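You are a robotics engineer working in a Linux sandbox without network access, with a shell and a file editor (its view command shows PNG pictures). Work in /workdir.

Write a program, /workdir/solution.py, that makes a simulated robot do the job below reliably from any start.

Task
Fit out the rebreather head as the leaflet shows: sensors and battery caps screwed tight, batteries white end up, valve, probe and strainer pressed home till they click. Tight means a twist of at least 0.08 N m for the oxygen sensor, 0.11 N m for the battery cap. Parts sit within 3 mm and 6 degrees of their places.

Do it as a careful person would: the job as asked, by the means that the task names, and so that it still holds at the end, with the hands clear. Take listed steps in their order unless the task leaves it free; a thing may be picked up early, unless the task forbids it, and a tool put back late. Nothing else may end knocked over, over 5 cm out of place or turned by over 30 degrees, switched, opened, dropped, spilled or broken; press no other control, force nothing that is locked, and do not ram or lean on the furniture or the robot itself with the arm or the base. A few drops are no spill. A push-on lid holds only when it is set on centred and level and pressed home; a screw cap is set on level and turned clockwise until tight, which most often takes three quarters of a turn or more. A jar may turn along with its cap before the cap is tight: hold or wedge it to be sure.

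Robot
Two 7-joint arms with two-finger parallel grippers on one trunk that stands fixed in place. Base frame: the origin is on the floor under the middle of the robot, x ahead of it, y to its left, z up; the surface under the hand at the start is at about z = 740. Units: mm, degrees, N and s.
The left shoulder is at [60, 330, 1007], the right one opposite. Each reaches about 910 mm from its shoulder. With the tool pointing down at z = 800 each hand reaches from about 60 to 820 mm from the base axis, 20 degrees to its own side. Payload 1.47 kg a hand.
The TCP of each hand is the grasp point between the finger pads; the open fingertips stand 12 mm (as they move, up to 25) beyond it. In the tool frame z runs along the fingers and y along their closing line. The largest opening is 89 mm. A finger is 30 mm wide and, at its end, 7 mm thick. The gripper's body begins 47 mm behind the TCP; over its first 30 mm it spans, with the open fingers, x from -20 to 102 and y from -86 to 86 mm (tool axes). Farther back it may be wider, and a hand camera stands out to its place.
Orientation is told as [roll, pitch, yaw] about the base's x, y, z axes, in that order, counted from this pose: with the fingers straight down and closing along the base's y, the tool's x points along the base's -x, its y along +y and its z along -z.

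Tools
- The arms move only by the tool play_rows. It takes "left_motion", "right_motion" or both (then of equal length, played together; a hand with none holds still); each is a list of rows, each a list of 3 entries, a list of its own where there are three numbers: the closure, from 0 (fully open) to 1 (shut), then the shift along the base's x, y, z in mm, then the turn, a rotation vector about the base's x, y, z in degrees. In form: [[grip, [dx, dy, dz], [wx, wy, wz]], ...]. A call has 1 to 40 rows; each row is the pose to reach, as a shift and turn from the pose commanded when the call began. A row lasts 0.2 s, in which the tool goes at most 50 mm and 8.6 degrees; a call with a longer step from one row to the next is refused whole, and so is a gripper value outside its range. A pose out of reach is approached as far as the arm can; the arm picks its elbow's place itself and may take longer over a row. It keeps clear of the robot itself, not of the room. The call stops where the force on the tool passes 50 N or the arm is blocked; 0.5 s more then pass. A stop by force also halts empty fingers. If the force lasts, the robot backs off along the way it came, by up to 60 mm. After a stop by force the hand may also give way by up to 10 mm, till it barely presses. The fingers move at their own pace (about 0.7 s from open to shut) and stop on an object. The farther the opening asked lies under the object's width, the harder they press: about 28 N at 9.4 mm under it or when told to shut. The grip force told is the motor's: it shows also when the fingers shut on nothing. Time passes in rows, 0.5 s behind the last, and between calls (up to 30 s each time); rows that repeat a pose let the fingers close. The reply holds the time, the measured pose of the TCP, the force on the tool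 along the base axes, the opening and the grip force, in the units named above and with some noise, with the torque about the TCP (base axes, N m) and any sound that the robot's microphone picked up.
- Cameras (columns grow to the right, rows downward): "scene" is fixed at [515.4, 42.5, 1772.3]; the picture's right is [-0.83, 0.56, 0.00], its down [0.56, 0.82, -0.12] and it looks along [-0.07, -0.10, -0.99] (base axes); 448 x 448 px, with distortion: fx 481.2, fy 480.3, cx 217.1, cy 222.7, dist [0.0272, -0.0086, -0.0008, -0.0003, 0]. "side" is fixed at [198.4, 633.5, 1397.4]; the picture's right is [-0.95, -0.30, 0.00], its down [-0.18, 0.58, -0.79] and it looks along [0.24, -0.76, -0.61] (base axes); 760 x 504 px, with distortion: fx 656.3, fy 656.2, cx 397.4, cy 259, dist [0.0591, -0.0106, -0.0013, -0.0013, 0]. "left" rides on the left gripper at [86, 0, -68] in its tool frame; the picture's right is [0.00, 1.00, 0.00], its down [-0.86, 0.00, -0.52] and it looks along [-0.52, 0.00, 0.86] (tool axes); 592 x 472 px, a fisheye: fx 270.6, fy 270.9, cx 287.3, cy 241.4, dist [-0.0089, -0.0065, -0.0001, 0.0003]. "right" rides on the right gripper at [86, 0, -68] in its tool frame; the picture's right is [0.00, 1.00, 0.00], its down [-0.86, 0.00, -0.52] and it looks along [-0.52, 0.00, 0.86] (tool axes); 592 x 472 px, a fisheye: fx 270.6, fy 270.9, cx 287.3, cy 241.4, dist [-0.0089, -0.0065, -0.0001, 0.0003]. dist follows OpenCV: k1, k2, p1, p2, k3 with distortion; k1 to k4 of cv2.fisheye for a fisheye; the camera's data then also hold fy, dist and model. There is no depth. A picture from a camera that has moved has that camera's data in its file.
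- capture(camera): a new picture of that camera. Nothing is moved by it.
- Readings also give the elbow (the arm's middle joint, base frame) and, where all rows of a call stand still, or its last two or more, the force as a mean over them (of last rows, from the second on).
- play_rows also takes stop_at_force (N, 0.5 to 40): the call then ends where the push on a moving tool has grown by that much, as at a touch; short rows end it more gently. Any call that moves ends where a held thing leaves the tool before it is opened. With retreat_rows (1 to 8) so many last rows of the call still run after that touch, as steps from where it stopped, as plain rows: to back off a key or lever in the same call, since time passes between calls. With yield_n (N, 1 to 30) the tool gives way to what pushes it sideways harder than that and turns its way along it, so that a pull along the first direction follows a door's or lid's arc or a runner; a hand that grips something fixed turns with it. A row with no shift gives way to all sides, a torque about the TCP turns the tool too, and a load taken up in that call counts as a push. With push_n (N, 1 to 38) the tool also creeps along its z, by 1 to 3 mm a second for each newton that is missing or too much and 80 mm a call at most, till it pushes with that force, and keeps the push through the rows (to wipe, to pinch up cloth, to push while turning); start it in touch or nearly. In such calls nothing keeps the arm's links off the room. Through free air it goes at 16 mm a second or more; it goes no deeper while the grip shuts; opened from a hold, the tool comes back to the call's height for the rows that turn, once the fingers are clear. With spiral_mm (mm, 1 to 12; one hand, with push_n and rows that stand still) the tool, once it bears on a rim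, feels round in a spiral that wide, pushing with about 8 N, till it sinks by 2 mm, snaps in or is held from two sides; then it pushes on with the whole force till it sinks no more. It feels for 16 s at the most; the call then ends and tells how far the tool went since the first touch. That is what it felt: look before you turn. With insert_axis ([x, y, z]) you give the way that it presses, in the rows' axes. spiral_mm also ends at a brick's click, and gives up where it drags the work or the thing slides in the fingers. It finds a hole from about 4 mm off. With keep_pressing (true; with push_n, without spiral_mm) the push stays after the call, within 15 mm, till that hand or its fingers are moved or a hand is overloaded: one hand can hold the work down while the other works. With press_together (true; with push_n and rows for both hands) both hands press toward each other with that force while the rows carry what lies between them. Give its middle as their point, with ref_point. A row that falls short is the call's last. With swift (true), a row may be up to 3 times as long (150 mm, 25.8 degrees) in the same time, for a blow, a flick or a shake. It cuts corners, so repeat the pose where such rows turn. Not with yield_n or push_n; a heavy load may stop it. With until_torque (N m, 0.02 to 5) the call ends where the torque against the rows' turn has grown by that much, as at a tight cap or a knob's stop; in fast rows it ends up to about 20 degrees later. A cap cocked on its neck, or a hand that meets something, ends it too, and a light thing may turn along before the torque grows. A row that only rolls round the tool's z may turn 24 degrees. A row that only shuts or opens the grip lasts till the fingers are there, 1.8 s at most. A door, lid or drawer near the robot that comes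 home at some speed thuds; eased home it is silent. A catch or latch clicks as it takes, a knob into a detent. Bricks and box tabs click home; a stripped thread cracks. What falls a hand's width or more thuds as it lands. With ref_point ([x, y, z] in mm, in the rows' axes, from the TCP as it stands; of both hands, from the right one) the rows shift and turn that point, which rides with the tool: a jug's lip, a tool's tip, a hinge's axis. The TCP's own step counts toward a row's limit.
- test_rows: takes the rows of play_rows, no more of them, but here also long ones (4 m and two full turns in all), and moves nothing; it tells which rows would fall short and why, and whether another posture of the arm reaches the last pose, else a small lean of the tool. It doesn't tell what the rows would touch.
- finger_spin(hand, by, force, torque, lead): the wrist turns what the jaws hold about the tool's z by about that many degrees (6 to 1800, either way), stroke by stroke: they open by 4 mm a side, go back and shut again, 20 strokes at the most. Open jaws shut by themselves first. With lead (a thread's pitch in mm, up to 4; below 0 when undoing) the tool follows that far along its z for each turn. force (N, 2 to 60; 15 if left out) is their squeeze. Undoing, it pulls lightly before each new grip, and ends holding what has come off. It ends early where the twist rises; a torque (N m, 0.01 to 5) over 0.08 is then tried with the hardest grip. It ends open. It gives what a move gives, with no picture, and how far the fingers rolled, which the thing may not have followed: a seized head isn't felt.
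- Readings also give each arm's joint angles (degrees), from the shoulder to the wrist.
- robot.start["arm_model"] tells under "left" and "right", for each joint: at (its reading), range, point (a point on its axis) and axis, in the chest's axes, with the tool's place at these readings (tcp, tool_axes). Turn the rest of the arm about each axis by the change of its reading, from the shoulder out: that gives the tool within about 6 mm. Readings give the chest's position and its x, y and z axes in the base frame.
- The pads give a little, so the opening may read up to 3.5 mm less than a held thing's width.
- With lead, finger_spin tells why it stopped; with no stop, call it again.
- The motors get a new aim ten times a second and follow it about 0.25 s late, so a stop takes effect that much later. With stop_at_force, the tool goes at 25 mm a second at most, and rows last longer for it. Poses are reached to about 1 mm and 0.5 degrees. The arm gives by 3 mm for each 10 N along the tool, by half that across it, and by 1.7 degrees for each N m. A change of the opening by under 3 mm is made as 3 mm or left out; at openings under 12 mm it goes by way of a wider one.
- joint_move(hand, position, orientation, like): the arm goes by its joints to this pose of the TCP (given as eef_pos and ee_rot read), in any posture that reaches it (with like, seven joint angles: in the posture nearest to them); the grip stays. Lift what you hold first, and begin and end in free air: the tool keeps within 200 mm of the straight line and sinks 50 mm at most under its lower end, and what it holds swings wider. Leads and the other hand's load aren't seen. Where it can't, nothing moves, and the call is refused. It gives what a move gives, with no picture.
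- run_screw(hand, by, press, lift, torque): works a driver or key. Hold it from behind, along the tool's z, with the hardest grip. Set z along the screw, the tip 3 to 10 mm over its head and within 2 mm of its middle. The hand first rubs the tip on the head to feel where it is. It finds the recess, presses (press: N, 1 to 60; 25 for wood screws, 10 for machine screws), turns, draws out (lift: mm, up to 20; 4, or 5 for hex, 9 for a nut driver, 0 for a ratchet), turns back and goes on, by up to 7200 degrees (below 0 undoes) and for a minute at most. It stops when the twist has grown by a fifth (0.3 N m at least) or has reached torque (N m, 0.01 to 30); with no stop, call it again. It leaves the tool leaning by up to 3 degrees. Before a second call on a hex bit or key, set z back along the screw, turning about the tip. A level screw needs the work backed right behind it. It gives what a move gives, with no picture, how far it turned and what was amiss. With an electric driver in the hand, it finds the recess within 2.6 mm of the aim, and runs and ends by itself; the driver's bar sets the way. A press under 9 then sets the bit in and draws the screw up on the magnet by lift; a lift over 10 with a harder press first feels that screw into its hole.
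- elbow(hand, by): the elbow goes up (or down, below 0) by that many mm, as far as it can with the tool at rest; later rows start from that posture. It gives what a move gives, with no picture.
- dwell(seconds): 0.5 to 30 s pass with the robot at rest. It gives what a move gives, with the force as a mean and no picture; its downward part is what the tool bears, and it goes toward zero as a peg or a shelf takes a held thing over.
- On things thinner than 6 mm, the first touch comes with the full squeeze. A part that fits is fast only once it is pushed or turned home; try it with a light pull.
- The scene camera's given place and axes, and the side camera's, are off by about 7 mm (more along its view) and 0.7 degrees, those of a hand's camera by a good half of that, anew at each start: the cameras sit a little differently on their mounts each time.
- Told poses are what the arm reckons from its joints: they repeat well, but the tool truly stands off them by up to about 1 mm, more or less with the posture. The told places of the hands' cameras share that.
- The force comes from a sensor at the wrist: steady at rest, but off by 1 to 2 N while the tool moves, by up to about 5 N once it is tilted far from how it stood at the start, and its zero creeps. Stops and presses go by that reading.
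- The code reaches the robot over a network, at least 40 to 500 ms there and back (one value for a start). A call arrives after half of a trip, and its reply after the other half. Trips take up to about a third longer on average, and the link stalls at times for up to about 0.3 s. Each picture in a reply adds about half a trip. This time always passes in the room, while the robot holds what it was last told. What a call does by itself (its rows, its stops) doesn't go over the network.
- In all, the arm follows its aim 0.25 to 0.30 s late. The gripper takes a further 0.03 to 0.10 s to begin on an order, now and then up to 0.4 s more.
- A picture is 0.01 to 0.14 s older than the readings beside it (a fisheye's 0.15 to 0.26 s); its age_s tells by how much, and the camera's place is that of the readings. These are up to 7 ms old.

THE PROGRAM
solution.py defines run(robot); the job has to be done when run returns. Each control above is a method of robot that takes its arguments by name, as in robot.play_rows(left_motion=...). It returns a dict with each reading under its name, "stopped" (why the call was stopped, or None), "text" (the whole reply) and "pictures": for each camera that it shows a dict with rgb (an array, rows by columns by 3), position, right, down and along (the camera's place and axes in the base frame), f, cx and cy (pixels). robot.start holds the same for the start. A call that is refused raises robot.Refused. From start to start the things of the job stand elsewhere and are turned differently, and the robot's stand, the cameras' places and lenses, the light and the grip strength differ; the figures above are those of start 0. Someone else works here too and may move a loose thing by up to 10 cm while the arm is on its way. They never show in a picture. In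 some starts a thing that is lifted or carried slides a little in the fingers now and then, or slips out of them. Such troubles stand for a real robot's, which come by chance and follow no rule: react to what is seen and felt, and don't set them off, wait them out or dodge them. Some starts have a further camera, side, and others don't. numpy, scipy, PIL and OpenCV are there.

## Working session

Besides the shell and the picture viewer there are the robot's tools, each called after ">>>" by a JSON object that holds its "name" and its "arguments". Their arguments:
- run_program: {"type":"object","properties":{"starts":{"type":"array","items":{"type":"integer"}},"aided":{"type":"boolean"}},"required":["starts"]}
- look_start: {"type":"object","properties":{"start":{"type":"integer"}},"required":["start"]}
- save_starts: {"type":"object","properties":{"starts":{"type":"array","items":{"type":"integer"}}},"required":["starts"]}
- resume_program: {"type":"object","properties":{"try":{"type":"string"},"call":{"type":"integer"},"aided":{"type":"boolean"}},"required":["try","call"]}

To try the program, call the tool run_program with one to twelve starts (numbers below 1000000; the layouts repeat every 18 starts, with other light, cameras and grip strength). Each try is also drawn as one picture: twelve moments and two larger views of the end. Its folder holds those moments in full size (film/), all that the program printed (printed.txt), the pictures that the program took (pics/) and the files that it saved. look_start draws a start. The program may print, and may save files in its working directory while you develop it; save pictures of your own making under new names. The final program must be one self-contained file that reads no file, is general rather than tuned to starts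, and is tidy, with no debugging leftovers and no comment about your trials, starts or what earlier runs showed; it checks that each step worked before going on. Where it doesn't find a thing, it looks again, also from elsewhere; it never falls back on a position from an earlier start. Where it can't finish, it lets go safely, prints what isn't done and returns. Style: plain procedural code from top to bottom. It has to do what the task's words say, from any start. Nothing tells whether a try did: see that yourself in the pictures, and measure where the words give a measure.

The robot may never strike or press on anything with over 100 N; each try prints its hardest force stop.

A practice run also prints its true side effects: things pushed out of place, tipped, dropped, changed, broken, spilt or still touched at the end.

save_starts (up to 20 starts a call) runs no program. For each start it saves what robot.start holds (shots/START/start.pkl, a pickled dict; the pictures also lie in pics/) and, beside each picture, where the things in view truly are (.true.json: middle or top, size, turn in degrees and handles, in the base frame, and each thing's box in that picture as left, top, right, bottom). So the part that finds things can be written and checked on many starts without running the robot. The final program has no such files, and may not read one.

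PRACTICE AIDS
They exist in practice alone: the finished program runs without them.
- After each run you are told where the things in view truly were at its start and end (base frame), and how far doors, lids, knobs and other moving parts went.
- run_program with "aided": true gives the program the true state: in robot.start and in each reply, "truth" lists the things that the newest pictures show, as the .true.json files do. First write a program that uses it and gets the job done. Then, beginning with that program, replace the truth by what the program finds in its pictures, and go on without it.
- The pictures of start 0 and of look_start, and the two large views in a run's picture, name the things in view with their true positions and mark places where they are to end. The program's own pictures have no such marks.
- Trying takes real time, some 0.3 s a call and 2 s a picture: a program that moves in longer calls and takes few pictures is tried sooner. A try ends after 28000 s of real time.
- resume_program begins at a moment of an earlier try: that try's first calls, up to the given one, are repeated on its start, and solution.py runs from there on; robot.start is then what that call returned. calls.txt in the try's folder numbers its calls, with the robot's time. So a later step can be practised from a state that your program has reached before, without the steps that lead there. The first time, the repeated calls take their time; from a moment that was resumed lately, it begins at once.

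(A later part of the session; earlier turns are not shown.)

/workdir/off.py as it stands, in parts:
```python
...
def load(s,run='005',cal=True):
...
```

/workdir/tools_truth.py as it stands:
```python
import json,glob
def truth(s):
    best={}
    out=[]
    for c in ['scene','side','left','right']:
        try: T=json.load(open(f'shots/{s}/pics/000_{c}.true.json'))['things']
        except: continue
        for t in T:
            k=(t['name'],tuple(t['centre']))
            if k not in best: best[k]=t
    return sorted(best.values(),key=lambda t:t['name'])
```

>>> {"name": "run_program", "arguments": {"starts": [0,18,36,54], "aided": true}}

```text
start 0: the program ran to its end; ended at 186 s after 74 calls; force stops 0; side effects: none; picture: runs/006_start0/film.png
truly, at the start (base frame, mm): sensor contact bar middle [490.0, 165.0, 769.0], turned -90.0 degrees; battery middle [468.0, -179.0, 783.0], turned 85.0 degrees; battery middle [368.0, -49.0, 783.0], turned 29.0 degrees; centre tube middle [539.0, 209.0, 791.0], turned -173.0 degrees; water trap sleeve middle [562.0, 106.0, 769.0], turned 156.0 degrees; oxygen sensor middle [412.0, -73.0, 766.0], turned 74.0 degrees; oxygen sensor middle [630.0, 127.0, 766.0], turned 125.0 degrees; oxygen sensor middle [374.0, 206.0, 765.0], turned 92.0 degrees; battery cap middle [543.0, -176.0, 765.0], turned -81.0 degrees; battery cap middle [383.0, -145.0, 765.0], turned -54.0 degrees; solenoid valve middle [519.0, -232.0, 764.0], turned -31.0 degrees; temperature probe middle [556.0, -224.0, 759.0], turned -19.0 degrees; strainer cap middle [615.0, -298.0, 759.0], turned 79.0 degrees; rebreather head middle [530.0, -30.0, 797.0], turned -90.0 degrees; rebreather job board middle [505.0, -30.0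, 754.0], turned -90.0 degrees; rebreather head leaflet middle [776.0, -103.0, 873.0], turned -87.0 degrees
truly, at the end (base frame, mm): sensor contact bar middle [490.0, 165.0, 769.0], turned -90.0 degrees; battery middle [558.0, 24.0, 823.0], turned 130.0 degrees; battery middle [558.0, -84.0, 823.0], turned 8.0 degrees; centre tube middle [539.0, 209.0, 791.0], turned -173.0 degrees; water trap sleeve middle [562.0, 106.0, 769.0], turned 156.0 degrees; oxygen sensor middle [412.0, -73.0, 766.0], turned 74.0 degrees; oxygen sensor middle [630.0, 127.0, 766.0], turned 125.0 degrees; oxygen sensor middle [374.0, 206.0, 765.0], turned 92.0 degrees; battery cap middle [558.0, 24.0, 847.0], turned -75.0 degrees; battery cap middle [558.0, -84.0, 849.0], turned -173.0 degrees; solenoid valve middle [517.0, -231.0, 763.0], turned -31.0 degrees; temperature probe middle [556.0, -224.0, 758.0], turned -19.0 degrees; strainer cap middle [615.0, -298.0, 759.0], turned 79.0 degrees; rebreather head middle [530.0, -30.0, 797.0], turned -90.0 degrees; rebreather job board middle [505.0, -30.0, 754.0], turned -90.0 degrees; rebreather head leaflet middle [776.0, -103.0, 873.0], turned -87.0 degrees

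start 18: the program ran to its end; ended at 85 s after 55 calls; force stops 0; side effects: none; picture: runs/006_start18/film.png
truly, at the start (base frame, mm): sensor contact bar middle [490.0, 165.0, 769.0], turned -90.0 degrees; battery middle [468.0, -179.0, 783.0], turned 85.0 degrees; battery middle [368.0, -49.0, 783.0], turned 29.0 degrees; centre tube middle [539.0, 209.0, 791.0], turned -173.0 degrees; water trap sleeve middle [562.0, 106.0, 769.0], turned 156.0 degrees; oxygen sensor middle [412.0, -73.0, 766.0], turned 74.0 degrees; oxygen sensor middle [630.0, 127.0, 766.0], turned 125.0 degrees; oxygen sensor middle [374.0, 206.0, 765.0], turned 92.0 degrees; battery cap middle [543.0, -176.0, 765.0], turned -81.0 degrees; battery cap middle [383.0, -145.0, 765.0], turned -54.0 degrees; solenoid valve middle [519.0, -232.0, 764.0], turned -31.0 degrees; temperature probe middle [556.0, -224.0, 759.0], turned -19.0 degrees; strainer cap middle [615.0, -298.0, 759.0], turned 79.0 degrees; rebreather head middle [530.0, -30.0, 797.0], turned -90.0 degrees; rebreather job board middle [505.0, -30.0, 754.0], turned -90.0 degrees; rebreather head leaflet middle [776.0, -103.0, 873.0], turned -87.0 degrees
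truly, at the end (base frame, mm): sensor contact bar middle [490.0, 165.0, 769.0], turned -90.0 degrees; battery middle [468.0, -179.0, 783.0], turned 85.0 degrees; battery middle [368.0, -49.0, 783.0], turned 29.0 degrees; centre tube middle [543.0, -30.0, 831.0], turned 97.0 degrees; water trap sleeve middle [543.0, -29.0, 829.0], turned 65.0 degrees; oxygen sensor middle [412.0, -73.0, 766.0], turned 74.0 degrees; oxygen sensor middle [630.0, 127.0, 766.0], turned 125.0 degrees; oxygen sensor middle [374.0, 206.0, 765.0], turned 92.0 degrees; battery cap middle [543.0, -176.0, 765.0], turned -81.0 degrees; battery cap middle [383.0, -145.0, 765.0], turned -54.0 degrees; solenoid valve middle [519.0, -232.0, 764.0], turned -31.0 degrees; temperature probe middle [556.0, -224.0, 759.0], turned -19.0 degrees; strainer cap middle [543.0, -30.0, 867.0], turned 167.0 degrees; rebreather head middle [530.0, -30.0, 797.0], turned -90.0 degrees; rebreather job board middle [505.0, -30.0, 754.0], turned -90.0 degrees; rebreather head leaflet middle [776.0, -103.0, 873.0], turned -87.0 degrees

start 36: the program ran to its end; ended at 335 s after 116 calls; force stops 0; side effects: none; picture: runs/006_start36/film.png
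truly, at the start (base frame, mm): sensor contact bar middle [490.0, 165.0, 769.0], turned -90.0 degrees; battery middle [468.0, -179.0, 783.0], turned 85.0 degrees; battery middle [368.0, -49.0, 783.0], turned 29.0 degrees; centre tube middle [539.0, 209.0, 791.0], turned -173.0 degrees; water trap sleeve middle [562.0, 106.0, 769.0], turned 156.0 degrees; oxygen sensor middle [412.0, -73.0, 766.0], turned 74.0 degrees; oxygen sensor middle [630.0, 127.0, 766.0], turned 125.0 degrees; oxygen sensor middle [374.0, 206.0, 765.0], turned 92.0 degrees; battery cap middle [543.0, -176.0, 765.0], turned -81.0 degrees; battery cap middle [383.0, -145.0, 765.0], turned -54.0 degrees; solenoid valve middle [519.0, -232.0, 764.0], turned -31.0 degrees; temperature probe middle [556.0, -224.0, 759.0], turned -19.0 degrees; strainer cap middle [615.0, -298.0, 759.0], turned 79.0 degrees; rebreather head middle [530.0, -30.0, 797.0], turned -90.0 degrees; rebreather job board middle [505.0, -30.0, 754.0], turned -90.0 degrees; rebreather head leaflet middle [776.0, -103.0, 873.0], turned -87.0 degrees
truly, at the end (base frame, mm): sensor contact bar middle [513.0, -22.0, 815.0], turned -91.0 degrees; battery middle [468.0, -179.0, 783.0], turned 85.0 degrees; battery middle [368.0, -49.0, 783.0], turned 29.0 degrees; centre tube middle [539.0, 209.0, 791.0], turned -173.0 degrees; water trap sleeve middle [562.0, 106.0, 769.0], turned 156.0 degrees; oxygen sensor middle [406.0, -21.0, 766.0], turned 124.0 degrees; oxygen sensor middle [486.0, -29.0, 819.0], turned 97.0 degrees; oxygen sensor middle [485.0, -85.0, 819.0], turned 110.0 degrees; battery cap middle [543.0, -176.0, 765.0], turned -81.0 degrees; battery cap middle [383.0, -145.0, 765.0], turned -54.0 degrees; solenoid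 valve middle [519.0, -232.0, 764.0], turned -31.0 degrees; temperature probe middle [556.0, -224.0, 759.0], turned -19.0 degrees; strainer cap middle [615.0, -298.0, 759.0], turned 79.0 degrees; rebreather head middle [528.0, -30.0, 797.0], turned -91.0 degrees; rebreather job board middle [505.0, -30.0, 754.0], turned -90.0 degrees; rebreather head leaflet middle [776.0, -103.0, 873.0], turned -87.0 degrees

start 54: the program ran to its end; ended at 158 s after 76 calls; force stops 0; side effects: none; picture: runs/006_start54/film.png
truly, at the start (base frame, mm): sensor contact bar middle [490.0, 165.0, 769.0], turned -90.0 degrees; battery middle [468.0, -179.0, 783.0], turned 85.0 degrees; battery middle [368.0, -49.0, 783.0], turned 29.0 degrees; centre tube middle [539.0, 209.0, 791.0], turned -173.0 degrees; water trap sleeve middle [562.0, 106.0, 769.0], turned 156.0 degrees; oxygen sensor middle [412.0, -73.0, 766.0], turned 74.0 degrees; oxygen sensor middle [630.0, 127.0, 766.0], turned 125.0 degrees; oxygen sensor middle [374.0, 206.0, 765.0], turned 92.0 degrees; battery cap middle [543.0, -176.0, 765.0], turned -81.0 degrees; battery cap middle [383.0, -145.0, 765.0], turned -54.0 degrees; solenoid valve middle [519.0, -232.0, 764.0], turned -31.0 degrees; temperature probe middle [556.0, -224.0, 759.0], turned -19.0 degrees; strainer cap middle [615.0, -298.0, 759.0], turned 79.0 degrees; rebreather head middle [530.0, -30.0, 797.0], turned -90.0 degrees; rebreather job board middle [505.0, -30.0, 754.0], turned -90.0 degrees
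truly, at the end (base frame, mm): sensor contact bar middle [490.0, 165.0, 769.0], turned -90.0 degrees; battery middle [468.0, -179.0, 783.0], turned 85.0 degrees; battery middle [368.0, -49.0, 783.0], turned 29.0 degrees; centre tube middle [539.0, 209.0, 791.0], turned -173.0 degrees; water trap sleeve middle [562.0, 106.0, 769.0], turned 156.0 degrees; oxygen sensor middle [413.0, -73.0, 766.0], turned 74.0 degrees; oxygen sensor middle [630.0, 127.0, 766.0], turned 125.0 degrees; oxygen sensor middle [374.0, 206.0, 765.0], turned 92.0 degrees; battery cap middle [543.0, -176.0, 765.0], turned -81.0 degrees; battery cap middle [383.0, -145.0, 765.0], turned -54.0 degrees; solenoid valve middle [597.0, -8.0, 820.0], turned 120.0 degrees; temperature probe middle [605.0, -238.0, 759.0], turned -17.0 degrees; strainer cap middle [616.0, -298.0, 759.0], turned 79.0 degrees; blue hose middle [652.0, -455.0, 744.0]; rebreather head middle [531.0, -30.0, 797.0], turned -90.0 degrees; rebreather job board middle [505.0, -30.0, 754.0], turned -90.0 degrees
```

```bash
cd /workdir; cat runs/006_start0/log.txt | cut -c1-420; echo; cat runs/006_start18/log.txt | cut -c1-330
```

```text
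at r t 6.0 [468.5, -178.7, 829.0] [-0.1, 0.1, 135.0] F [0.2, -0.2, 0.1] T [0.04, 0.04, 0.01] w 33.9 0.0  
closed r t 7.2 [468.4, -178.7, 829.0] [-0.1, 0.1, 135.0] F [0.1, -0.2, 0.2] T [0.04, 0.04, 0.0] w 18.3 27.8  
lifted r t 9.2 [467.9, -178.9, 950.2] [-0.1, 0.1, 135.0] F [0.3, -0.2, -0.6] T [0.05, 0.04, 0.0] w 18.3 27.7  
batt down r t 15.6 [558.5, 23.9, 868.9] [0.0, -0.1, -180.0] F [0.0, 0.1, 0.5] T [0.0, 0.04, 0.0] w 18.3 27.5 stopped in row 14 (right hand): the force on the tool changed by as much as was asked; the commanded pose now lies on the row's line, as far along as the tool got ["stopped in row 14 (right hand): the force on the tool changed by as much as was asked; the commanded pose now lies on the row's line, as far along
released r t 16.6 [558.5, 23.8, 868.7] [0.0, -0.1, -180.0] F [0.2, 0.0, 0.0] T [0.01, 0.04, 0.0] w 40.0 0.1  
up r t 17.9 [557.4, 23.8, 949.7] [0.0, -0.1, 180.0] F [0.0, 0.0, -0.4] T [-0.01, 0.01, 0.0] w 40.0 0.1  
   truth [([558.0, 24.0, 823.0], 130.0, 0, [791.0, 856.0]), ([368.0, -49.0, 783.0], 29.0, 0, [751.0, 816.0])]
at r t 23.6 [368.3, -50.0, 829.8] [-0.1, -0.2, -150.2] F [0.1, 0.0, 0.0] T [0.01, 0.01, -0.01] w 33.9 0.0  
closed r t 24.6 [368.3, -50.0, 829.9] [-0.1, -0.2, -149.7] F [0.3, -0.2, 0.2] T [-0.01, 0.02, 0.0] w 18.3 27.8  
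lifted r t 26.5 [368.1, -48.6, 949.7] [-0.1, -0.2, -149.7] F [0.1, -0.3, -0.6] T [0.04, 0.01, 0.0] w 18.3 28.3  
batt down r t 30.5 [557.7, -83.6, 920.5] [-0.1, 0.3, 179.9] F [0.4, -0.7, 0.0] T [0.02, 0.03, 0.0] w 18.3 27.9 stopped in row 4 (right hand): the force on the tool changed by as much as was asked; the commanded pose now lies on the row's line, as far along as the tool got ["stopped in row 4 (right hand): the force on the tool changed by as much as was asked; the commanded pose now lies on the row's line, as far along
released r t 31.5 [557.7, -83.3, 920.9] [-0.1, 0.3, 179.9] F [0.5, -0.2, 0.1] T [0.04, 0.08, 0.0] w 40.0 0.0  
up r t 32.4 [558.1, -84.3, 950.2] [-0.2, 0.4, 179.9] F [0.1, -0.2, -0.1] T [0.02, 0.03, -0.01] w 40.0 0.1  
   truth [([558.0, 24.0, 823.0], 130.0, 0, [791.0, 856.0]), ([558.0, -84.0, 823.0], 8.0, 0, [791.0, 856.0])]
at r t 36.9 [543.2, -176.1, 788.0] [0.0, 0.0, 179.7] F [0.3, 0.1, 0.3] T [-0.01, 0.05, -0.01] w 49.3 0.1  
closed r t 38.4 [543.2, -176.0, 788.0] [0.0, 0.0, 179.7] F [0.3, 0.2, 0.1] T [-0.03, 0.06, 0.0] w 32.5 27.9  
lifted r t 40.8 [543.2, -175.9, 950.1] [0.0, 0.1, 179.7] F [0.5, -0.2, -0.6] T [0.04, 0.06, -0.01] w 32.5 28.3  
cap down r t 46.7 [558.1, 23.8, 872.9] [-0.2, 0.1, 180.0] F [0.6, 0.0, 0.1] T [0.01, 0.03, -0.01] w 32.5 27.8 stopped in row 8 (right hand): the force on the tool changed by as much as was asked; the commanded pose now lies on the row's line, as far along as the tool got ["stopped in row 8 (right hand): the force on the tool changed by as much as was asked; the commanded pose now lies on the row's line, as far along 
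spin r t 98.1 [558.1, 23.9, 870.5] [-0.1, -0.3, 179.3] F [0.4, -0.3, 0.0] T [0.06, 0.06, -0.01] w 48.4 0.0  ['fingers rolled: 720.0', 'strokes: 6']
   truth [([558.0, 24.0, 848.0], -79.0, 0, [834.0, 862.0]), ([383.0, -145.0, 765.0], -54.0, 0, [751.0, 779.0])]
spin r t 134.7 [558.3, 23.6, 870.3] [-0.4, -0.1, -120.7] F [0.6, -0.3, -0.1] T [0.06, 0.08, -0.02] w 48.1 0.0 the twist at the wrist rose to the torque asked for ['fingers rolled: 347.0', 'strokes: 5', 'stopped: the twist at the wrist rose to the torque asked for']
   truth [([558.0, 24.0, 847.0], -75.0, 0, [833.0, 861.0]), ([383.0, -145.0, 765.0], -54.0, 0, [751.0, 779.0])]
up r t 136.7 [557.7, 24.1, 950.5] [-0.4, 0.0, -120.7] F [0.3, -0.7, 0.6] T [0.11, 0.05, -0.03] w 45.2 0.1  
at r t 141.3 [383.2, -145.2, 788.5] [-0.1, 0.3, 180.0] F [0.4, -0.4, -0.2] T [0.07, 0.06, -0.01] w 49.3 0.0  
closed r t 142.3 [383.2, -145.2, 788.5] [-0.1, 0.3, 180.0] F [0.4, -0.1, -0.3] T [0.04, 0.06, -0.02] w 32.8 28.1  
lifted r t 144.7 [382.9, -145.1, 949.9] [-0.1, 0.3, 180.0] F [0.4, -0.4, -0.6] T [0.09, 0.05, -0.02] w 32.8 27.9  
cap down r t 149.7 [558.4, -84.0, 873.5] [0.0, -0.1, -180.0] F [0.8, -0.9, 0.0] T [0.08, 0.05, -0.02] w 32.8 27.8 stopped in row 7 (right hand): the force on the tool changed by as much as was asked; the commanded pose now lies on the row's line, as far along as the tool got ["stopped in row 7 (right hand): the force on the tool changed by as much as was asked; the commanded pose now lies on the row's line, as far al
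roll r t 151.9 [558.0, -84.2, 873.2] [-0.1, 0.0, 59.9] F [-0.1, -2.9, 4.7] T [0.05, 0.11, 0.01] w 32.8 28.0  
   truth [([558.0, 24.0, 847.0], -75.0, 0, [833.0, 861.0]), ([558.0, -84.0, 850.0], -174.0, 0, [836.0, 864.0])]
roll r t 160.3 [558.4, -83.8, 870.0] [-0.2, 0.0, 60.2] F [0.2, -1.7, 3.3] T [0.05, 0.12, 0.02] w 32.8 27.4  
   truth [([558.0, 24.0, 847.0], -75.0, 0, [833.0, 861.0]), ([558.0, -84.0, 849.0], 67.0, 0, [835.0, 863.0])]
roll r t 168.8 [558.4, -83.6, 867.0] [-0.3, -0.2, 60.1] F [-1.0, -2.1, 4.2] T [0.03, 0.07, 0.02] w 32.8 27.8  
   truth [([558.0, 24.0, 847.0], -75.0, 0, [833.0, 861.0]), ([558.0, -84.0, 849.0], -53.0, 0, [835.0, 863.0])]
roll r t 177.4 [558.6, -83.5, 863.4] [0.1, -0.3, 59.8] F [-0.3, -1.0, 2.9] T [-0.02, -0.17, 0.01] w 32.8 27.5  
   truth [([558.0, 24.0, 847.0], -75.0, 0, [833.0, 861.0]), ([558.0, -84.0, 849.0], -173.0, 0, [835.0, 863.0])]
up r t 185.9 [557.4, -84.0, 950.6] [0.2, 0.5, 180.0] F [0.1, 0.0, -0.2] T [0.02, 0.01, -0.01] w 44.7 0.1  

at l t 6.1 [539.1, 209.3, 840.3] [0.3, -0.1, -179.9] F [0.1, 0.1, 0.2] T [-0.02, 0.03, 0.0] w 46.0 0.0  
closed l t 7.3 [538.9, 209.0, 840.3] [0.0, 0.1, -180.0] F [0.1, 0.0, 0.0] T [-0.03, -0.01, 0.0] w 29.6 27.7  
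lifted l t 9.6 [538.9, 208.5, 950.0] [0.0, 0.1, -179.9] F [0.0, 0.0, -0.5] T [0.0, 0.0, -0.01] w 29.6 27.4  
tube down l t 18.4 [542.5, -30.1, 880.4] [0.3, 0.2, 89.7] F [0.0, 0.0, 0.4] T [0.0, -0.03, -0.01] w 29.6 28.0 stopped in row 10 (left hand): the force on the tool changed by as much as was asked; the commanded pose now lies on the row's line, as far along as the tool got ["stopped in row 10 (left hand): the force on the tool cha
   truth [([542.0, -30.0, 831.0], 97.0, 0, [791.0, 871.0])]
press l t 20.6 [543.5, -31.8, 878.3] [0.0, 0.6, 89.6] F [-6.2, 4.7, 22.1] T [0.12, 0.27, -0.08] w 29.6 28.0  
   truth [([543.0, -31.0, 831.0], 97.0, 2, [790.0, 872.0])]
up l t 24.1 [539.1, -28.5, 953.6] [0.2, -0.1, 89.6] F [0.0, 0.0, -0.2] T [-0.01, 0.0, -0.01] w 44.9 0.0  
   truth [([542.0, -30.0, 831.0], 98.0, 0, [791.0, 871.0])]
at l t 30.5 [562.6, 107.1, 796.2] [0.5, 0.2, 179.7] F [-0.5, 1.9, 3.5] T [-0.31, -0.06, -0.03] w 65.7 0.4  
closed l t 31.9 [563.1, 105.6, 796.9] [0.2, 0.2, 179.6] F [0.4, -0.6, 4.6] T [0.0, -0.09, -0.04] w 49.7 18.9  
lifted l t 34.6 [560.6, 106.6, 947.9] [-0.1, 0.1, 179.7] F [-0.3, 0.0, 0.1] T [0.0, -0.04, -0.01] w 49.7 18.6  
sleeve down l t 44.4 [542.7, -30.5, 856.7] [0.1, 0.4, 89.8] F [-0.2, 0.1, 0.8] T [0.0, -0.01, 0.0] w 49.7 18.8 stopped in row 25 (left hand): the force on the tool changed by as much as was asked; the commanded pose now lies on the row's line, as far along as the tool got ["stopped in row 25 (left hand): the force on the tool ch
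   truth [([543.0, -29.0, 829.0], 66.0, 0, [811.0, 847.0])]
press l t 46.6 [542.9, -30.7, 856.6] [-0.1, 0.6, 89.7] F [-4.5, 4.1, 14.8] T [0.07, 0.2, -0.02] w 49.7 18.2  
   truth [([543.0, -30.0, 829.0], 66.0, 0, [811.0, 847.0])]
up l t 50.1 [540.5, -29.6, 959.7] [0.3, 0.3, 89.7] F [0.1, 0.2, 0.2] T [-0.02, 0.02, 0.0] w 61.6 0.1  
   truth [([543.0, -30.0, 829.0], 66.0, 0, [811.0, 847.0])]
at r t 59.9 [615.3, -297.6, 781.8] [-0.2, 0.1, 180.0] F [0.0, 0.0, -0.1] T [0.0, -0.02, 0.01] w 54.0 0.1  
closed r t 62.0 [615.2, -297.6, 781.7] [-0.2, 0.1, -179.8] F [0.0, -0.1, 0.0] T [0.02, -0.01, 0.01] w 37.2 27.9  
lifted r t 64.7 [615.1, -297.8, 950.4] [0.1, 0.0, -179.8] F [0.2, -0.2, -0.1] T [0.03, 0.03, 0.0] w 37.2 28.4  
strainer down r t 71.4 [542.7, -30.2, 890.7] [0.1, -0.3, -89.7] F [-0.3, -0.1, 0.7] T [0.04, -0.02, 0.01] w 37.2 28.1 stopped in row 8 (right hand): the force on the tool changed by as much as was asked; the commanded pose now lies on the row's line, as far along as the tool got ["stopped in row 8 (right hand): the force on the 
   truth [([543.0, -31.0, 869.0], 169.0, 0, [860.0, 877.0])]
press 8 r t 73.7 [543.1, -30.0, 890.5] [0.3, -0.1, -89.7] F [-1.8, -0.3, 7.7] T [0.04, 0.06, 0.0] w 37.2 27.7  
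   truth [([543.0, -30.0, 868.0], 169.0, 0, [860.0, 877.0])]
press 15 r t 75.9 [542.9, -29.2, 889.6] [0.1, -0.1, -89.8] F [-4.6, -1.5, 14.7] T [-0.04, 0.26, -0.02] w 37.2 28.3  ['heard: snap']
   truth [([543.0, -30.0, 867.0], 169.0, 0, [859.0, 876.0])]
press 22 r t 78.1 [543.8, -28.9, 889.3] [0.4, 0.2, -89.8] F [-6.3, -1.6, 21.6] T [-0.03, 0.25, -0.04] w 37.2 27.9  
   truth [([544.0, -29.0, 868.0], 169.0, 1, [859.0, 877.0])]
press 30 r t 80.3 [543.6, -28.1, 884.1] [0.2, 0.3, -89.7] F [-8.2, -2.7, 27.2] T [0.0, 0.41, 0.02] w 37.2 27.7  
   truth [([544.0, -29.0, 868.0], 167.0, 1, [859.0, 876.0])]
up r t 84.2 [540.7, -32.4, 952.1] [0.0, 0.0, -89.7] F [-0.1, 0.1, -0.2] T [-0.02, -0.03, 0.01] w 52.4 0.1  
   truth [([543.0, -30.0, 867.0], 167.0, 0, [859.0, 876.0])]
```

```bash
cd /workdir; f(){ sed -e "s/stopped in row \([0-9]*\) ([a-z]* hand): the force on the tool changed by as much as was asked.*/TOUCH/" $1 | grep -v "^giver\|^recv\|^at \|^closed\|^up " | cut -c1-400; }; f runs/006_start36/log.txt; echo; f runs/006_start54/log.txt;  grep "^giver\|^recv\|^at \|^closed" runs/006_start36/log.txt | tail -16| cut -c1-200;  grep "^giver\|^recv\|^at \|^closed" runs/006_start54/log.txt | cut -c1-200
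```

```text
lifted l t 9.6 [388.2, 206.9, 930.3] [-0.1, 0.2, -178.1] F [0.1, -0.1, -0.2] T [0.01, 0.01, 0.01] w 28.5 27.4  
sensor down r t 27.9 [488.4, -85.9, 850.6] [-0.1, 0.1, -179.8] F [-0.3, -0.3, 0.7] T [0.03, -0.01, -0.01] w 28.5 28.0 TOUCH
   truth [([412.0, -73.0, 766.0], 74.0, 90, [746.0, 785.0]), ([630.0, 127.0, 766.0], 125.0, 90, [750.0, 781.0]), ([488.0, -86.0, 822.0], 102.0, 0, [796.0, 848.0])]
spiral r t 45.1 [485.4, -85.5, 850.0] [0.2, 0.7, -179.4] F [-2.7, -13.5, 9.3] T [-0.16, 0.02, -0.01] w 28.5 28.2  ['the right tool went since the first touch: [-2.8, 0.4, -0.5]']
spin r t 95.7 [485.1, -85.1, 848.4] [0.1, 1.1, -179.6] F [-0.1, -0.1, -0.2] T [0.01, -0.03, -0.01] w 42.6 0.1  ['fingers rolled: 720.0', 'strokes: 6']
   truth [([412.0, -73.0, 766.0], 74.0, 90, [746.0, 785.0]), ([630.0, 127.0, 766.0], 125.0, 90, [750.0, 781.0]), ([485.0, -85.0, 820.0], 102.0, 0, [794.0, 846.0])]
spin r t 130.9 [484.3, -85.1, 847.7] [-0.6, 1.5, 178.2] F [-0.4, 0.1, 0.2] T [-0.01, -0.05, 0.0] w 42.9 0.1 the twist at the wrist rose to the torque asked for ['fingers rolled: 343.0', 'strokes: 5', 'stopped: the twist at the wrist rose to the torque asked for']
   truth [([412.0, -73.0, 766.0], 74.0, 90, [746.0, 785.0]), ([630.0, 127.0, 766.0], 125.0, 90, [750.0, 781.0]), ([485.0, -85.0, 819.0], 110.0, 0, [793.0, 845.0])]
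lifted l t 144.3 [617.6, 118.2, 930.1] [0.2, 0.3, 35.3] F [-0.2, 0.0, -0.3] T [0.0, -0.03, 0.02] w 28.9 27.9  
sensor down r t 163.9 [488.1, -29.2, 855.0] [0.2, 0.1, 179.9] F [-0.7, 0.1, 0.2] T [0.01, -0.02, -0.01] w 28.9 28.0 TOUCH
   truth [([412.0, -73.0, 766.0], 74.0, 90, [746.0, 785.0]), ([488.0, -29.0, 826.0], 89.0, 0, [800.0, 852.0]), ([485.0, -85.0, 819.0], 110.0, 0, [793.0, 845.0])]
spiral r t 171.3 [486.9, -29.2, 851.2] [0.1, 0.4, 179.9] F [0.2, 1.1, 0.6] T [0.03, 0.01, -0.03] w 28.9 27.9 stopped in row 2 (right hand): it sank and bears again, or is held from two sides; the commanded pose is now the measured one ['the right tool went since the first touch: [-1.2, -0.2, -3.3]', 'stopped in row 2 (right hand): it sank and bears again, or is held from two sides; the commanded p
spin r t 220.3 [487.0, -29.3, 849.7] [0.3, 1.1, 179.7] F [-0.4, -0.1, 0.0] T [0.02, -0.06, -0.01] w 42.9 0.1  ['fingers rolled: 720.0', 'strokes: 6']
   truth [([412.0, -73.0, 766.0], 74.0, 90, [746.0, 785.0]), ([486.0, -29.0, 820.0], 89.0, 0, [794.0, 846.0]), ([485.0, -85.0, 819.0], 110.0, 0, [793.0, 845.0])]
spin r t 255.4 [484.8, -29.1, 849.1] [0.6, 1.7, -176.9] F [-0.3, -0.1, 0.3] T [0.02, -0.03, 0.0] w 43.7 0.1 the twist at the wrist rose to the torque asked for ['fingers rolled: 343.0', 'strokes: 5', 'stopped: the twist at the wrist rose to the torque asked for']
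   truth [([412.0, -73.0, 766.0], 74.0, 90, [746.0, 785.0]), ([486.0, -29.0, 819.0], 97.0, 0, [793.0, 845.0]), ([485.0, -85.0, 819.0], 110.0, 0, [793.0, 845.0])]
lifted r t 269.4 [425.0, -79.7, 889.4] [0.5, 0.1, 164.2] F [-0.1, -0.2, -0.2] T [0.02, 0.0, -0.02] w 30.0 19.3 stopped in row 6 (right hand): the held thing left the tool; the commanded pose is now the measured one ['stopped in row 6 (right hand): the held thing left the tool; the commanded pose is now the measured one']
sensor down l t 288.5 [487.9, 25.7, 835.3] [-0.1, 0.1, -180.0] F [-0.2, -0.1, 0.1] T [0.04, -0.03, 0.03] w 0.0 22.9  
   truth [([406.0, -21.0, 766.0], 124.0, 90, [747.0, 784.0]), ([486.0, -29.0, 819.0], 97.0, 0, [793.0, 845.0]), ([485.0, -85.0, 819.0], 110.0, 0, [793.0, 845.0])]
spiral l t 306.3 [483.5, 25.0, 825.3] [0.3, 0.0, 179.7] F [-2.4, -3.9, 7.9] T [-0.08, -0.01, 0.03] w 0.0 22.3  ['the left tool went since the first touch: [-4.9, -1.3, 0.0]']
spin l t 308.4 [483.7, 27.8, 826.3] [-0.1, -0.1, 180.0] F [-0.3, -0.1, 0.1] T [0.02, -0.04, 0.02] w 0.0 23.1 the jaws are shut, and hold nothing ['fingers rolled: 0.0', 'strokes: 0', 'stopped: the jaws are shut, and hold nothing']
   truth [([406.0, -21.0, 766.0], 124.0, 90, [747.0, 784.0]), ([486.0, -29.0, 819.0], 97.0, 0, [793.0, 845.0]), ([485.0, -85.0, 819.0], 110.0, 0, [793.0, 845.0])]
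bar l t 318.8 [490.2, 165.2, 789.3] [-0.5, -0.1, 89.8] F [-0.6, -0.1, 0.1] T [0.02, -0.04, 0.03] w 23.9 27.7  
bar down l t 325.2 [488.7, -29.5, 872.6] [0.1, -0.1, 90.2] F [-0.4, 0.2, 0.3] T [0.0, -0.04, 0.04] w 23.9 28.2 TOUCH
   truth [([489.0, -29.0, 851.0], -90.0, 0, [845.0, 857.0])]
press 8 l t 326.9 [488.9, -30.0, 872.5] [-0.1, 0.1, 90.2] F [-0.5, 1.2, 6.9] T [0.05, -0.02, 0.03] w 23.9 27.8  
   truth [([489.0, -30.0, 851.0], -90.0, 0, [845.0, 857.0])]
press 15 l t 328.5 [489.1, -30.5, 872.8] [-0.1, 0.1, 90.2] F [-2.1, 4.0, 15.2] T [0.12, 0.05, 0.02] w 23.9 27.7  
   truth [([490.0, -30.0, 851.0], -90.0, 0, [845.0, 857.0])]
press 22 l t 330.2 [489.6, -31.1, 872.5] [-0.1, 0.1, 90.1] F [-3.9, 5.3, 21.8] T [0.19, 0.14, 0.01] w 23.9 28.2  
   truth [([490.0, -31.0, 851.0], -90.0, 0, [844.0, 857.0])]
press 30 l t 331.8 [490.1, -31.8, 872.2] [-0.3, 0.2, 90.2] F [-4.2, 7.0, 29.5] T [0.26, 0.18, 0.01] w 23.9 27.6  
   truth [([491.0, -32.0, 851.0], -90.0, 1, [844.0, 857.0])]
   truth [([513.0, -22.0, 815.0], -91.0, 57, [791.0, 839.0])]

lifted r t 11.7 [550.5, -232.4, 838.4] [-0.3, 0.0, 71.0] F [-0.2, 0.1, -0.4] T [-0.01, -0.02, 0.0] w 0.0 22.8 stopped in row 3 (right hand): the held thing left the tool; the commanded pose is now the measured one ['stopped in row 3 (right hand): the held thing left the tool; the commanded pose is now the measured one']
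down l t 40.9 [596.2, -52.9, 847.1] [-0.1, -0.1, 90.0] F [-0.5, -0.2, 0.1] T [0.02, -0.07, 0.0] w 0.0 23.1  
   truth [([555.0, -224.0, 759.0], -19.0, 90, [751.0, 766.0])]
spiral l t 60.7 [596.3, -53.5, 829.3] [-0.4, 0.1, 89.9] F [-1.1, 0.5, 8.4] T [0.03, 0.07, 0.0] w 0.0 22.6  ['the left tool went since the first touch: [0.1, 0.0, 0.0]']
   truth [([555.0, -224.0, 759.0], -19.0, 90, [751.0, 766.0])]
press 12 l t 63.4 [596.3, -53.5, 829.3] [-0.4, 0.1, 89.9] F [-3.3, 1.7, 12.9] T [0.05, 0.13, 0.01] w 0.0 23.0  
   truth [([555.0, -224.0, 759.0], -19.0, 90, [751.0, 766.0])]
press 18 l t 66.2 [596.4, -53.5, 829.3] [-0.4, 0.1, 89.9] F [-6.3, 3.1, 18.6] T [0.14, 0.2, 0.01] w 0.0 21.8  
   truth [([555.0, -224.0, 759.0], -19.0, 90, [751.0, 766.0])]
press 24 l t 69.0 [596.6, -53.6, 829.3] [-0.4, 0.1, 89.9] F [-9.3, 5.2, 24.8] T [0.13, 0.3, 0.02] w 0.0 22.5  
   truth [([555.0, -224.0, 759.0], -19.0, 90, [751.0, 766.0])]
press 30 l t 71.8 [596.8, -53.7, 829.3] [-0.4, 0.1, 89.9] F [-12.0, 6.5, 30.5] T [0.2, 0.37, 0.02] w 0.0 22.1  
   truth [([555.0, -224.0, 759.0], -19.0, 90, [751.0, 766.0])]
   truth [([555.0, -224.0, 759.0], -19.0, 90, [751.0, 766.0])]
lifted r t 91.1 [522.8, -227.4, 926.0] [0.1, 0.1, -121.2] F [0.0, -0.2, -1.2] T [0.05, 0.0, -0.01] w 25.2 28.1  
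down l t 119.4 [596.0, -8.0, 863.4] [-0.3, 0.1, 89.9] F [0.1, 0.3, 0.4] T [-0.06, 0.0, 0.01] w 24.8 28.2 TOUCH
   truth [([596.0, -8.0, 829.0], 111.0, 1, [802.0, 856.0])]
spiral l t 137.8 [597.3, -6.0, 857.3] [-0.1, 0.3, 89.3] F [-1.2, -2.2, 5.3] T [-0.16, 0.06, 0.0] w 24.8 28.1  ['the left tool went since the first touch: [1.2, 2.2, -5.1]']
   truth [([597.0, -7.0, 824.0], 118.0, 4, [797.0, 852.0])]
press 12 l t 140.6 [597.3, -5.9, 857.3] [-0.1, 0.3, 89.3] F [-3.3, -1.1, 11.5] T [-0.12, 0.17, 0.0] w 24.8 27.9  
   truth [([597.0, -7.0, 824.0], 118.0, 4, [797.0, 852.0])]
press 18 l t 143.3 [597.5, -5.9, 857.0] [0.0, 0.3, 89.3] F [-5.8, -0.1, 17.4] T [-0.07, 0.29, -0.01] w 24.8 27.7  
   truth [([597.0, -7.0, 824.0], 118.0, 4, [797.0, 852.0])]
press 24 l t 146.1 [597.9, -6.1, 856.1] [-0.2, 0.3, 89.3] F [-6.5, 0.8, 22.4] T [-0.02, 0.31, -0.01] w 24.8 28.0  
   truth [([597.0, -7.0, 820.0], 119.0, 2, [793.0, 847.0])]
press 30 l t 148.9 [597.5, -7.9, 849.0] [-0.4, 0.5, 89.1] F [-9.1, -0.4, 26.8] T [-0.06, 0.31, -0.03] w 24.8 28.0  
   truth [([597.0, -8.0, 819.0], 120.0, 0, [793.0, 846.0])]
   truth [([597.0, -8.0, 820.0], 120.0, 0, [793.0, 846.0])]
giver l t 17.7 [449.6, 12.2, 892.0] [0.0, -35.0, -89.9] F [-0.8, 0.5, -0.4] T [-0.31, -0.04, -0.04] w 28.5 27.6  
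giver opened r t 18.7 [450.1, -30.6, 906.7] [-54.9, 0.0, -180.0] F [0.0, 0.5, 0.8] T [-0.1, 0.0, 0.0] w 28.5 28.4  
at l t 141.0 [617.5, 118.6, 778.0] [0.3, 0.3, 35.3] F [-0.2, 0.0, 0.2] T [0.01, -0.02, 0.03] w 44.1 0.1  
closed l t 142.0 [617.4, 118.6, 777.9] [0.3, 0.3, 35.3] F [-0.1, 0.0, 0.2] T [0.0, 0.0, 0.02] w 28.9 28.3  
giver l t 149.7 [449.5, 12.3, 893.0] [-0.1, -34.8, -89.8] F [-1.0, 0.6, 0.5] T [0.0, -0.11, 0.11] w 28.9 27.9  
recv at r t 152.6 [450.4, -30.0, 906.9] [-55.0, -0.1, -179.9] F [-0.3, 0.2, 1.0] T [-0.1, -0.01, -0.03] w 45.6 0.0  
recv closed r t 153.7 [450.3, -30.0, 907.1] [-55.1, -0.1, -180.0] F [-0.4, 0.6, 1.6] T [-0.1, 0.0, -0.03] w 28.9 27.8  
giver l t 153.7 [449.5, 12.0, 891.7] [-0.1, -34.7, -89.8] F [-1.0, 0.3, 0.0] T [0.03, -0.13, 0.12] w 28.9 28.2  
giver opened r t 154.7 [450.3, -30.1, 906.7] [-55.0, -0.1, -180.0] F [-0.1, 0.2, 1.1] T [-0.1, 0.0, 0.0] w 28.9 27.8  
at r t 266.1 [426.8, -78.9, 776.7] [0.4, 0.0, 164.0] F [-1.5, -0.1, 4.2] T [0.04, 0.04, -0.01] w 46.7 0.7  
closed r t 267.8 [427.4, -77.9, 777.7] [-0.1, 0.1, 164.2] F [0.9, 1.7, 5.5] T [0.1, -0.05, -0.03] w 39.1 18.3  
giver r t 273.1 [449.6, -52.3, 892.9] [0.1, -35.1, 89.8] F [-0.2, 0.3, 0.3] T [-0.03, -0.01, -0.02] w 30.0 18.9  
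recv at l t 276.1 [449.4, -10.2, 907.5] [55.0, -0.1, -179.8] F [-2.0, 0.9, 1.6] T [0.13, -0.15, 0.27] w 45.2 0.1  
recv closed l t 277.3 [449.7, -10.0, 907.5] [55.0, -0.1, 179.7] F [-2.0, 1.0, 1.6] T [0.13, -0.16, 0.27] w 0.0 23.1  
giver r t 277.3 [449.7, -52.4, 892.9] [0.1, -35.0, 89.8] F [0.0, 0.5, 0.4] T [-0.06, 0.01, -0.01] w 30.0 19.3  
giver opened l t 278.4 [449.6, -10.0, 907.5] [55.0, -0.1, 179.7] F [-1.9, 0.9, 1.6] T [0.13, -0.16, 0.27] w 0.0 22.6  
at r t 8.5 [557.6, -229.4, 787.8] [-0.7, -0.3, 71.0] F [2.3, 1.0, 11.7] T [0.08, 0.27, -0.03] w 28.8 0.0  
closed r t 10.2 [557.2, -230.4, 788.9] [-0.9, -0.4, 71.1] F [-0.6, 0.3, 14.4] T [0.04, -0.02, 0.0] w 0.0 22.0  
giver r t 16.5 [450.3, -57.7, 897.2] [0.1, -34.7, 89.9] F [0.1, 0.3, 0.1] T [-0.05, 0.01, 0.01] w 0.0 22.5  
recv at l t 21.9 [450.0, -9.2, 907.1] [54.8, -0.4, -179.9] F [0.8, 0.9, -1.0] T [-0.2, 0.04, -0.1] w 30.8 0.0  
recv closed l t 24.3 [450.1, -9.2, 907.1] [54.7, -0.2, -179.9] F [0.8, 0.7, -0.9] T [-0.17, 0.05, -0.1] w 0.0 23.1  
giver r t 24.3 [450.4, -57.5, 897.3] [-0.1, -35.0, 90.1] F [-0.5, 0.3, 0.2] T [-0.06, -0.06, -0.05] w 0.0 22.6  
giver opened l t 25.7 [450.1, -9.1, 907.1] [54.7, -0.2, -179.9] F [0.8, 0.8, -1.0] T [-0.2, 0.04, -0.09] w 0.0 22.6  
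at r t 87.0 [522.0, -225.6, 779.3] [0.2, 0.1, -121.2] F [-1.6, -1.0, 2.4] T [0.02, 0.0, -0.01] w 40.0 0.1  
closed r t 88.5 [522.4, -224.3, 782.9] [0.0, 0.2, -121.1] F [-3.9, 0.8, 10.2] T [0.04, 0.09, -0.01] w 25.2 27.6  
giver r t 95.6 [450.2, -54.1, 893.6] [0.0, -34.9, 90.0] F [-0.3, 0.6, -0.6] T [-0.09, -0.04, -0.03] w 25.2 28.3  
recv at l t 100.8 [450.9, -9.2, 906.3] [54.9, 0.3, 179.9] F [1.0, 0.8, -0.8] T [-0.18, 0.05, -0.12] w 40.8 0.1  
recv closed l t 102.9 [450.9, -7.0, 905.1] [54.6, 0.2, -179.8] F [2.8, 3.5, -0.9] T [-0.09, 0.04, -0.1] w 24.8 27.6  
giver r t 102.9 [450.6, -55.2, 895.4] [-0.2, -35.1, 90.1] F [-2.1, -2.4, 3.1] T [0.03, -0.04, 0.05] w 25.2 27.9  
giver opened l t 104.8 [450.2, -9.5, 906.6] [55.0, 0.2, 180.0] F [0.9, 1.0, -1.6] T [-0.18, 0.05, -0.11] w 24.8 27.5  
```

```bash
cd /workdir
python3 - <<'E'
import numpy as np
from tools_truth import truth
for s in range(18):
    T=truth(s); g=lambda n:[t for t in T if t['name']==n]
    H=np.array(g('rebreather head')[0]['centre'])[:2]
    L=g('rebreather head leaflet'); 
    d=lambda o:[int(np.hypot(*(H+o-[60,y]))) for y in (330,-330)]
    print(s,H,'wellL',d([28,54]),'wellR',d([28,-54]),'valve',d([66,22]),'probe',d([66,-24]),'sensL',d([-42,56]),'sensR',d([-42,-56]),'ctr',d([12,0]),'leaf',(np.array(L[0]['centre'][:2])-H,L[0]['yaw']) if L else None)
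E
python3 - <<'E'
import pickle
d=pickle.load(open('/workdir/shots/3/start.pkl','rb')); print(d.keys()); print(d['arm_model']['left'])
E
```

```text
0 [530. -30.] wellL [584, 610] wellR [647, 555] valve [633, 625] probe [659, 602] sensL [524, 556] sensR [596, 492] ctr [601, 567] leaf (array([246., -73.]), -87.0)
1 [580.  20.] wellL [604, 680] wellR [657, 622] valve [652, 694] probe [674, 670] sensL [541, 627] sensR [602, 561] ctr [615, 636] leaf None
2 [ 630. -130.] wellL [722, 649] wellR [788, 615] valve [772, 673] probe [799, 659] sensL [664, 586] sensR [738, 547] ctr [741, 615] leaf None
3 [580. -80.] wellL [653, 626] wellR [718, 581] valve [702, 646] probe [729, 628] sensL [594, 567] sensR [667, 515] ctr [671, 587] leaf None
4 [630.  20.] wellL [650, 721] wellR [700, 667] valve [698, 736] probe [718, 714] sensL [585, 666] sensR [642, 604] ctr [659, 679] leaf None
5 [630. -80.] wellL [695, 670] wellR [756, 629] valve [745, 691] probe [769, 674] sensL [635, 610] sensR [704, 562] ctr [711, 633] leaf None
6 [ 630. -130.] wellL [722, 649] wellR [788, 615] valve [772, 673] probe [799, 659] sensL [664, 586] sensR [738, 547] ctr [741, 615] leaf None
7 [680. -30.] wellL [716, 738] wellR [768, 693] valve [764, 757] probe [786, 739] sensL [653, 678] sensR [712, 627] ctr [727, 699] leaf None
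8 [580. -30.] wellL [627, 652] wellR [686, 600] valve [676, 668] probe [700, 647] sensL [566, 596] sensR [633, 536] ctr [642, 610] leaf None
9 [630. -80.] wellL [695, 670] wellR [756, 629] valve [745, 691] probe [769, 674] sensL [635, 610] sensR [704, 562] ctr [711, 633] leaf None
10 [580.  20.] wellL [604, 680] wellR [657, 622] valve [652, 694] probe [674, 670] sensL [541, 627] sensR [602, 561] ctr [615, 636] leaf None
11 [580.  20.] wellL [604, 680] wellR [657, 622] valve [652, 694] probe [674, 670] sensL [541, 627] sensR [602, 561] ctr [615, 636] leaf None
12 [630. -30.] wellL [671, 694] wellR [727, 646] valve [720, 712] probe [742, 693] sensL [609, 636] sensR [672, 581] ctr [684, 654] leaf None
13 [530.  20.] wellL [559, 641] wellR [616, 579] valve [608, 652] probe [631, 627] sensL [497, 589] sensR [563, 519] ctr [573, 595] leaf None
14 [ 530. -130.] wellL [642, 559] wellR [715, 518] valve [692, 580] probe [722, 564] sensL [588, 498] sensR [670, 451] ctr [666, 521] leaf (array([268.,  57.]), -89.0)
15 [530.  20.] wellL [559, 641] wellR [616, 579] valve [608, 652] probe [631, 627] sensL [497, 589] sensR [563, 519] ctr [573, 595] leaf None
16 [580. -80.] wellL [653, 626] wellR [718, 581] valve [702, 646] probe [729, 628] sensL [594, 567] sensR [667, 515] ctr [671, 587] leaf None
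17 [680. -80.] wellL [739, 715] wellR [796, 676] valve [788, 737] probe [811, 722] sensL [677, 654] sensR [742, 609] ctr [753, 679] leaf None
dict_keys(['stopped', 'text', 'time', 'left_eef_pos', 'left_ee_rot', 'left_contact_force', 'left_ft_torque', 'left_gripper_width', 'left_finger_force', 'left_joint angles', 'left_elbow', 'right_eef_pos', 'right_ee_rot', 'right_contact_force', 'right_ft_torque', 'right_gripper_width', 'right_finger_force', 'right_joint angles', 'right_elbow', 'chest position', 'chest axes', 'pictures', 'arm_model'])
{'at': [39.41, -15.43, -14.03, 116.36, -3.73, 78.64, -153.38], 'range': [[-175.0, 175.0], [-116.0, 118.0], [-175.0, 175.0], [-3.0, 181.0], [-175.0, 175.0], [-95.0, 178.0], [-175.0, 175.0]], 'point': [[60.0, 330.0, 0.0], [60.0, 330.0, 0.0], [-0.2, 379.5, 282.4], [45.8, 358.1, 296.0], [361.9, 205.5, 304.4], [361.9, 205.5, 304.4], [429.8, 171.4, 207.4]], 'axis': [[0.0, 0.0, -1.0], [0.6349, 0.7726, 0.0], [0.2055, -0.1689, -0.964], [0.4354, 0.8979, -0.0645], [-0.8766, 0.4392, 0.1968], [0.4478, 0.8941, -0.0007], [0.0002, 0.0006, 1.0]], 'slides': [False, False, False, False, False, False, False], 'tcp': [429.8, 171.3, 57.6], 'tool_axes': [[-1.0, -0.0003, 0.0002], [-0.0003, 1.0, -0.0006], [-0.0002, -0.0006, -1.0]]}
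```

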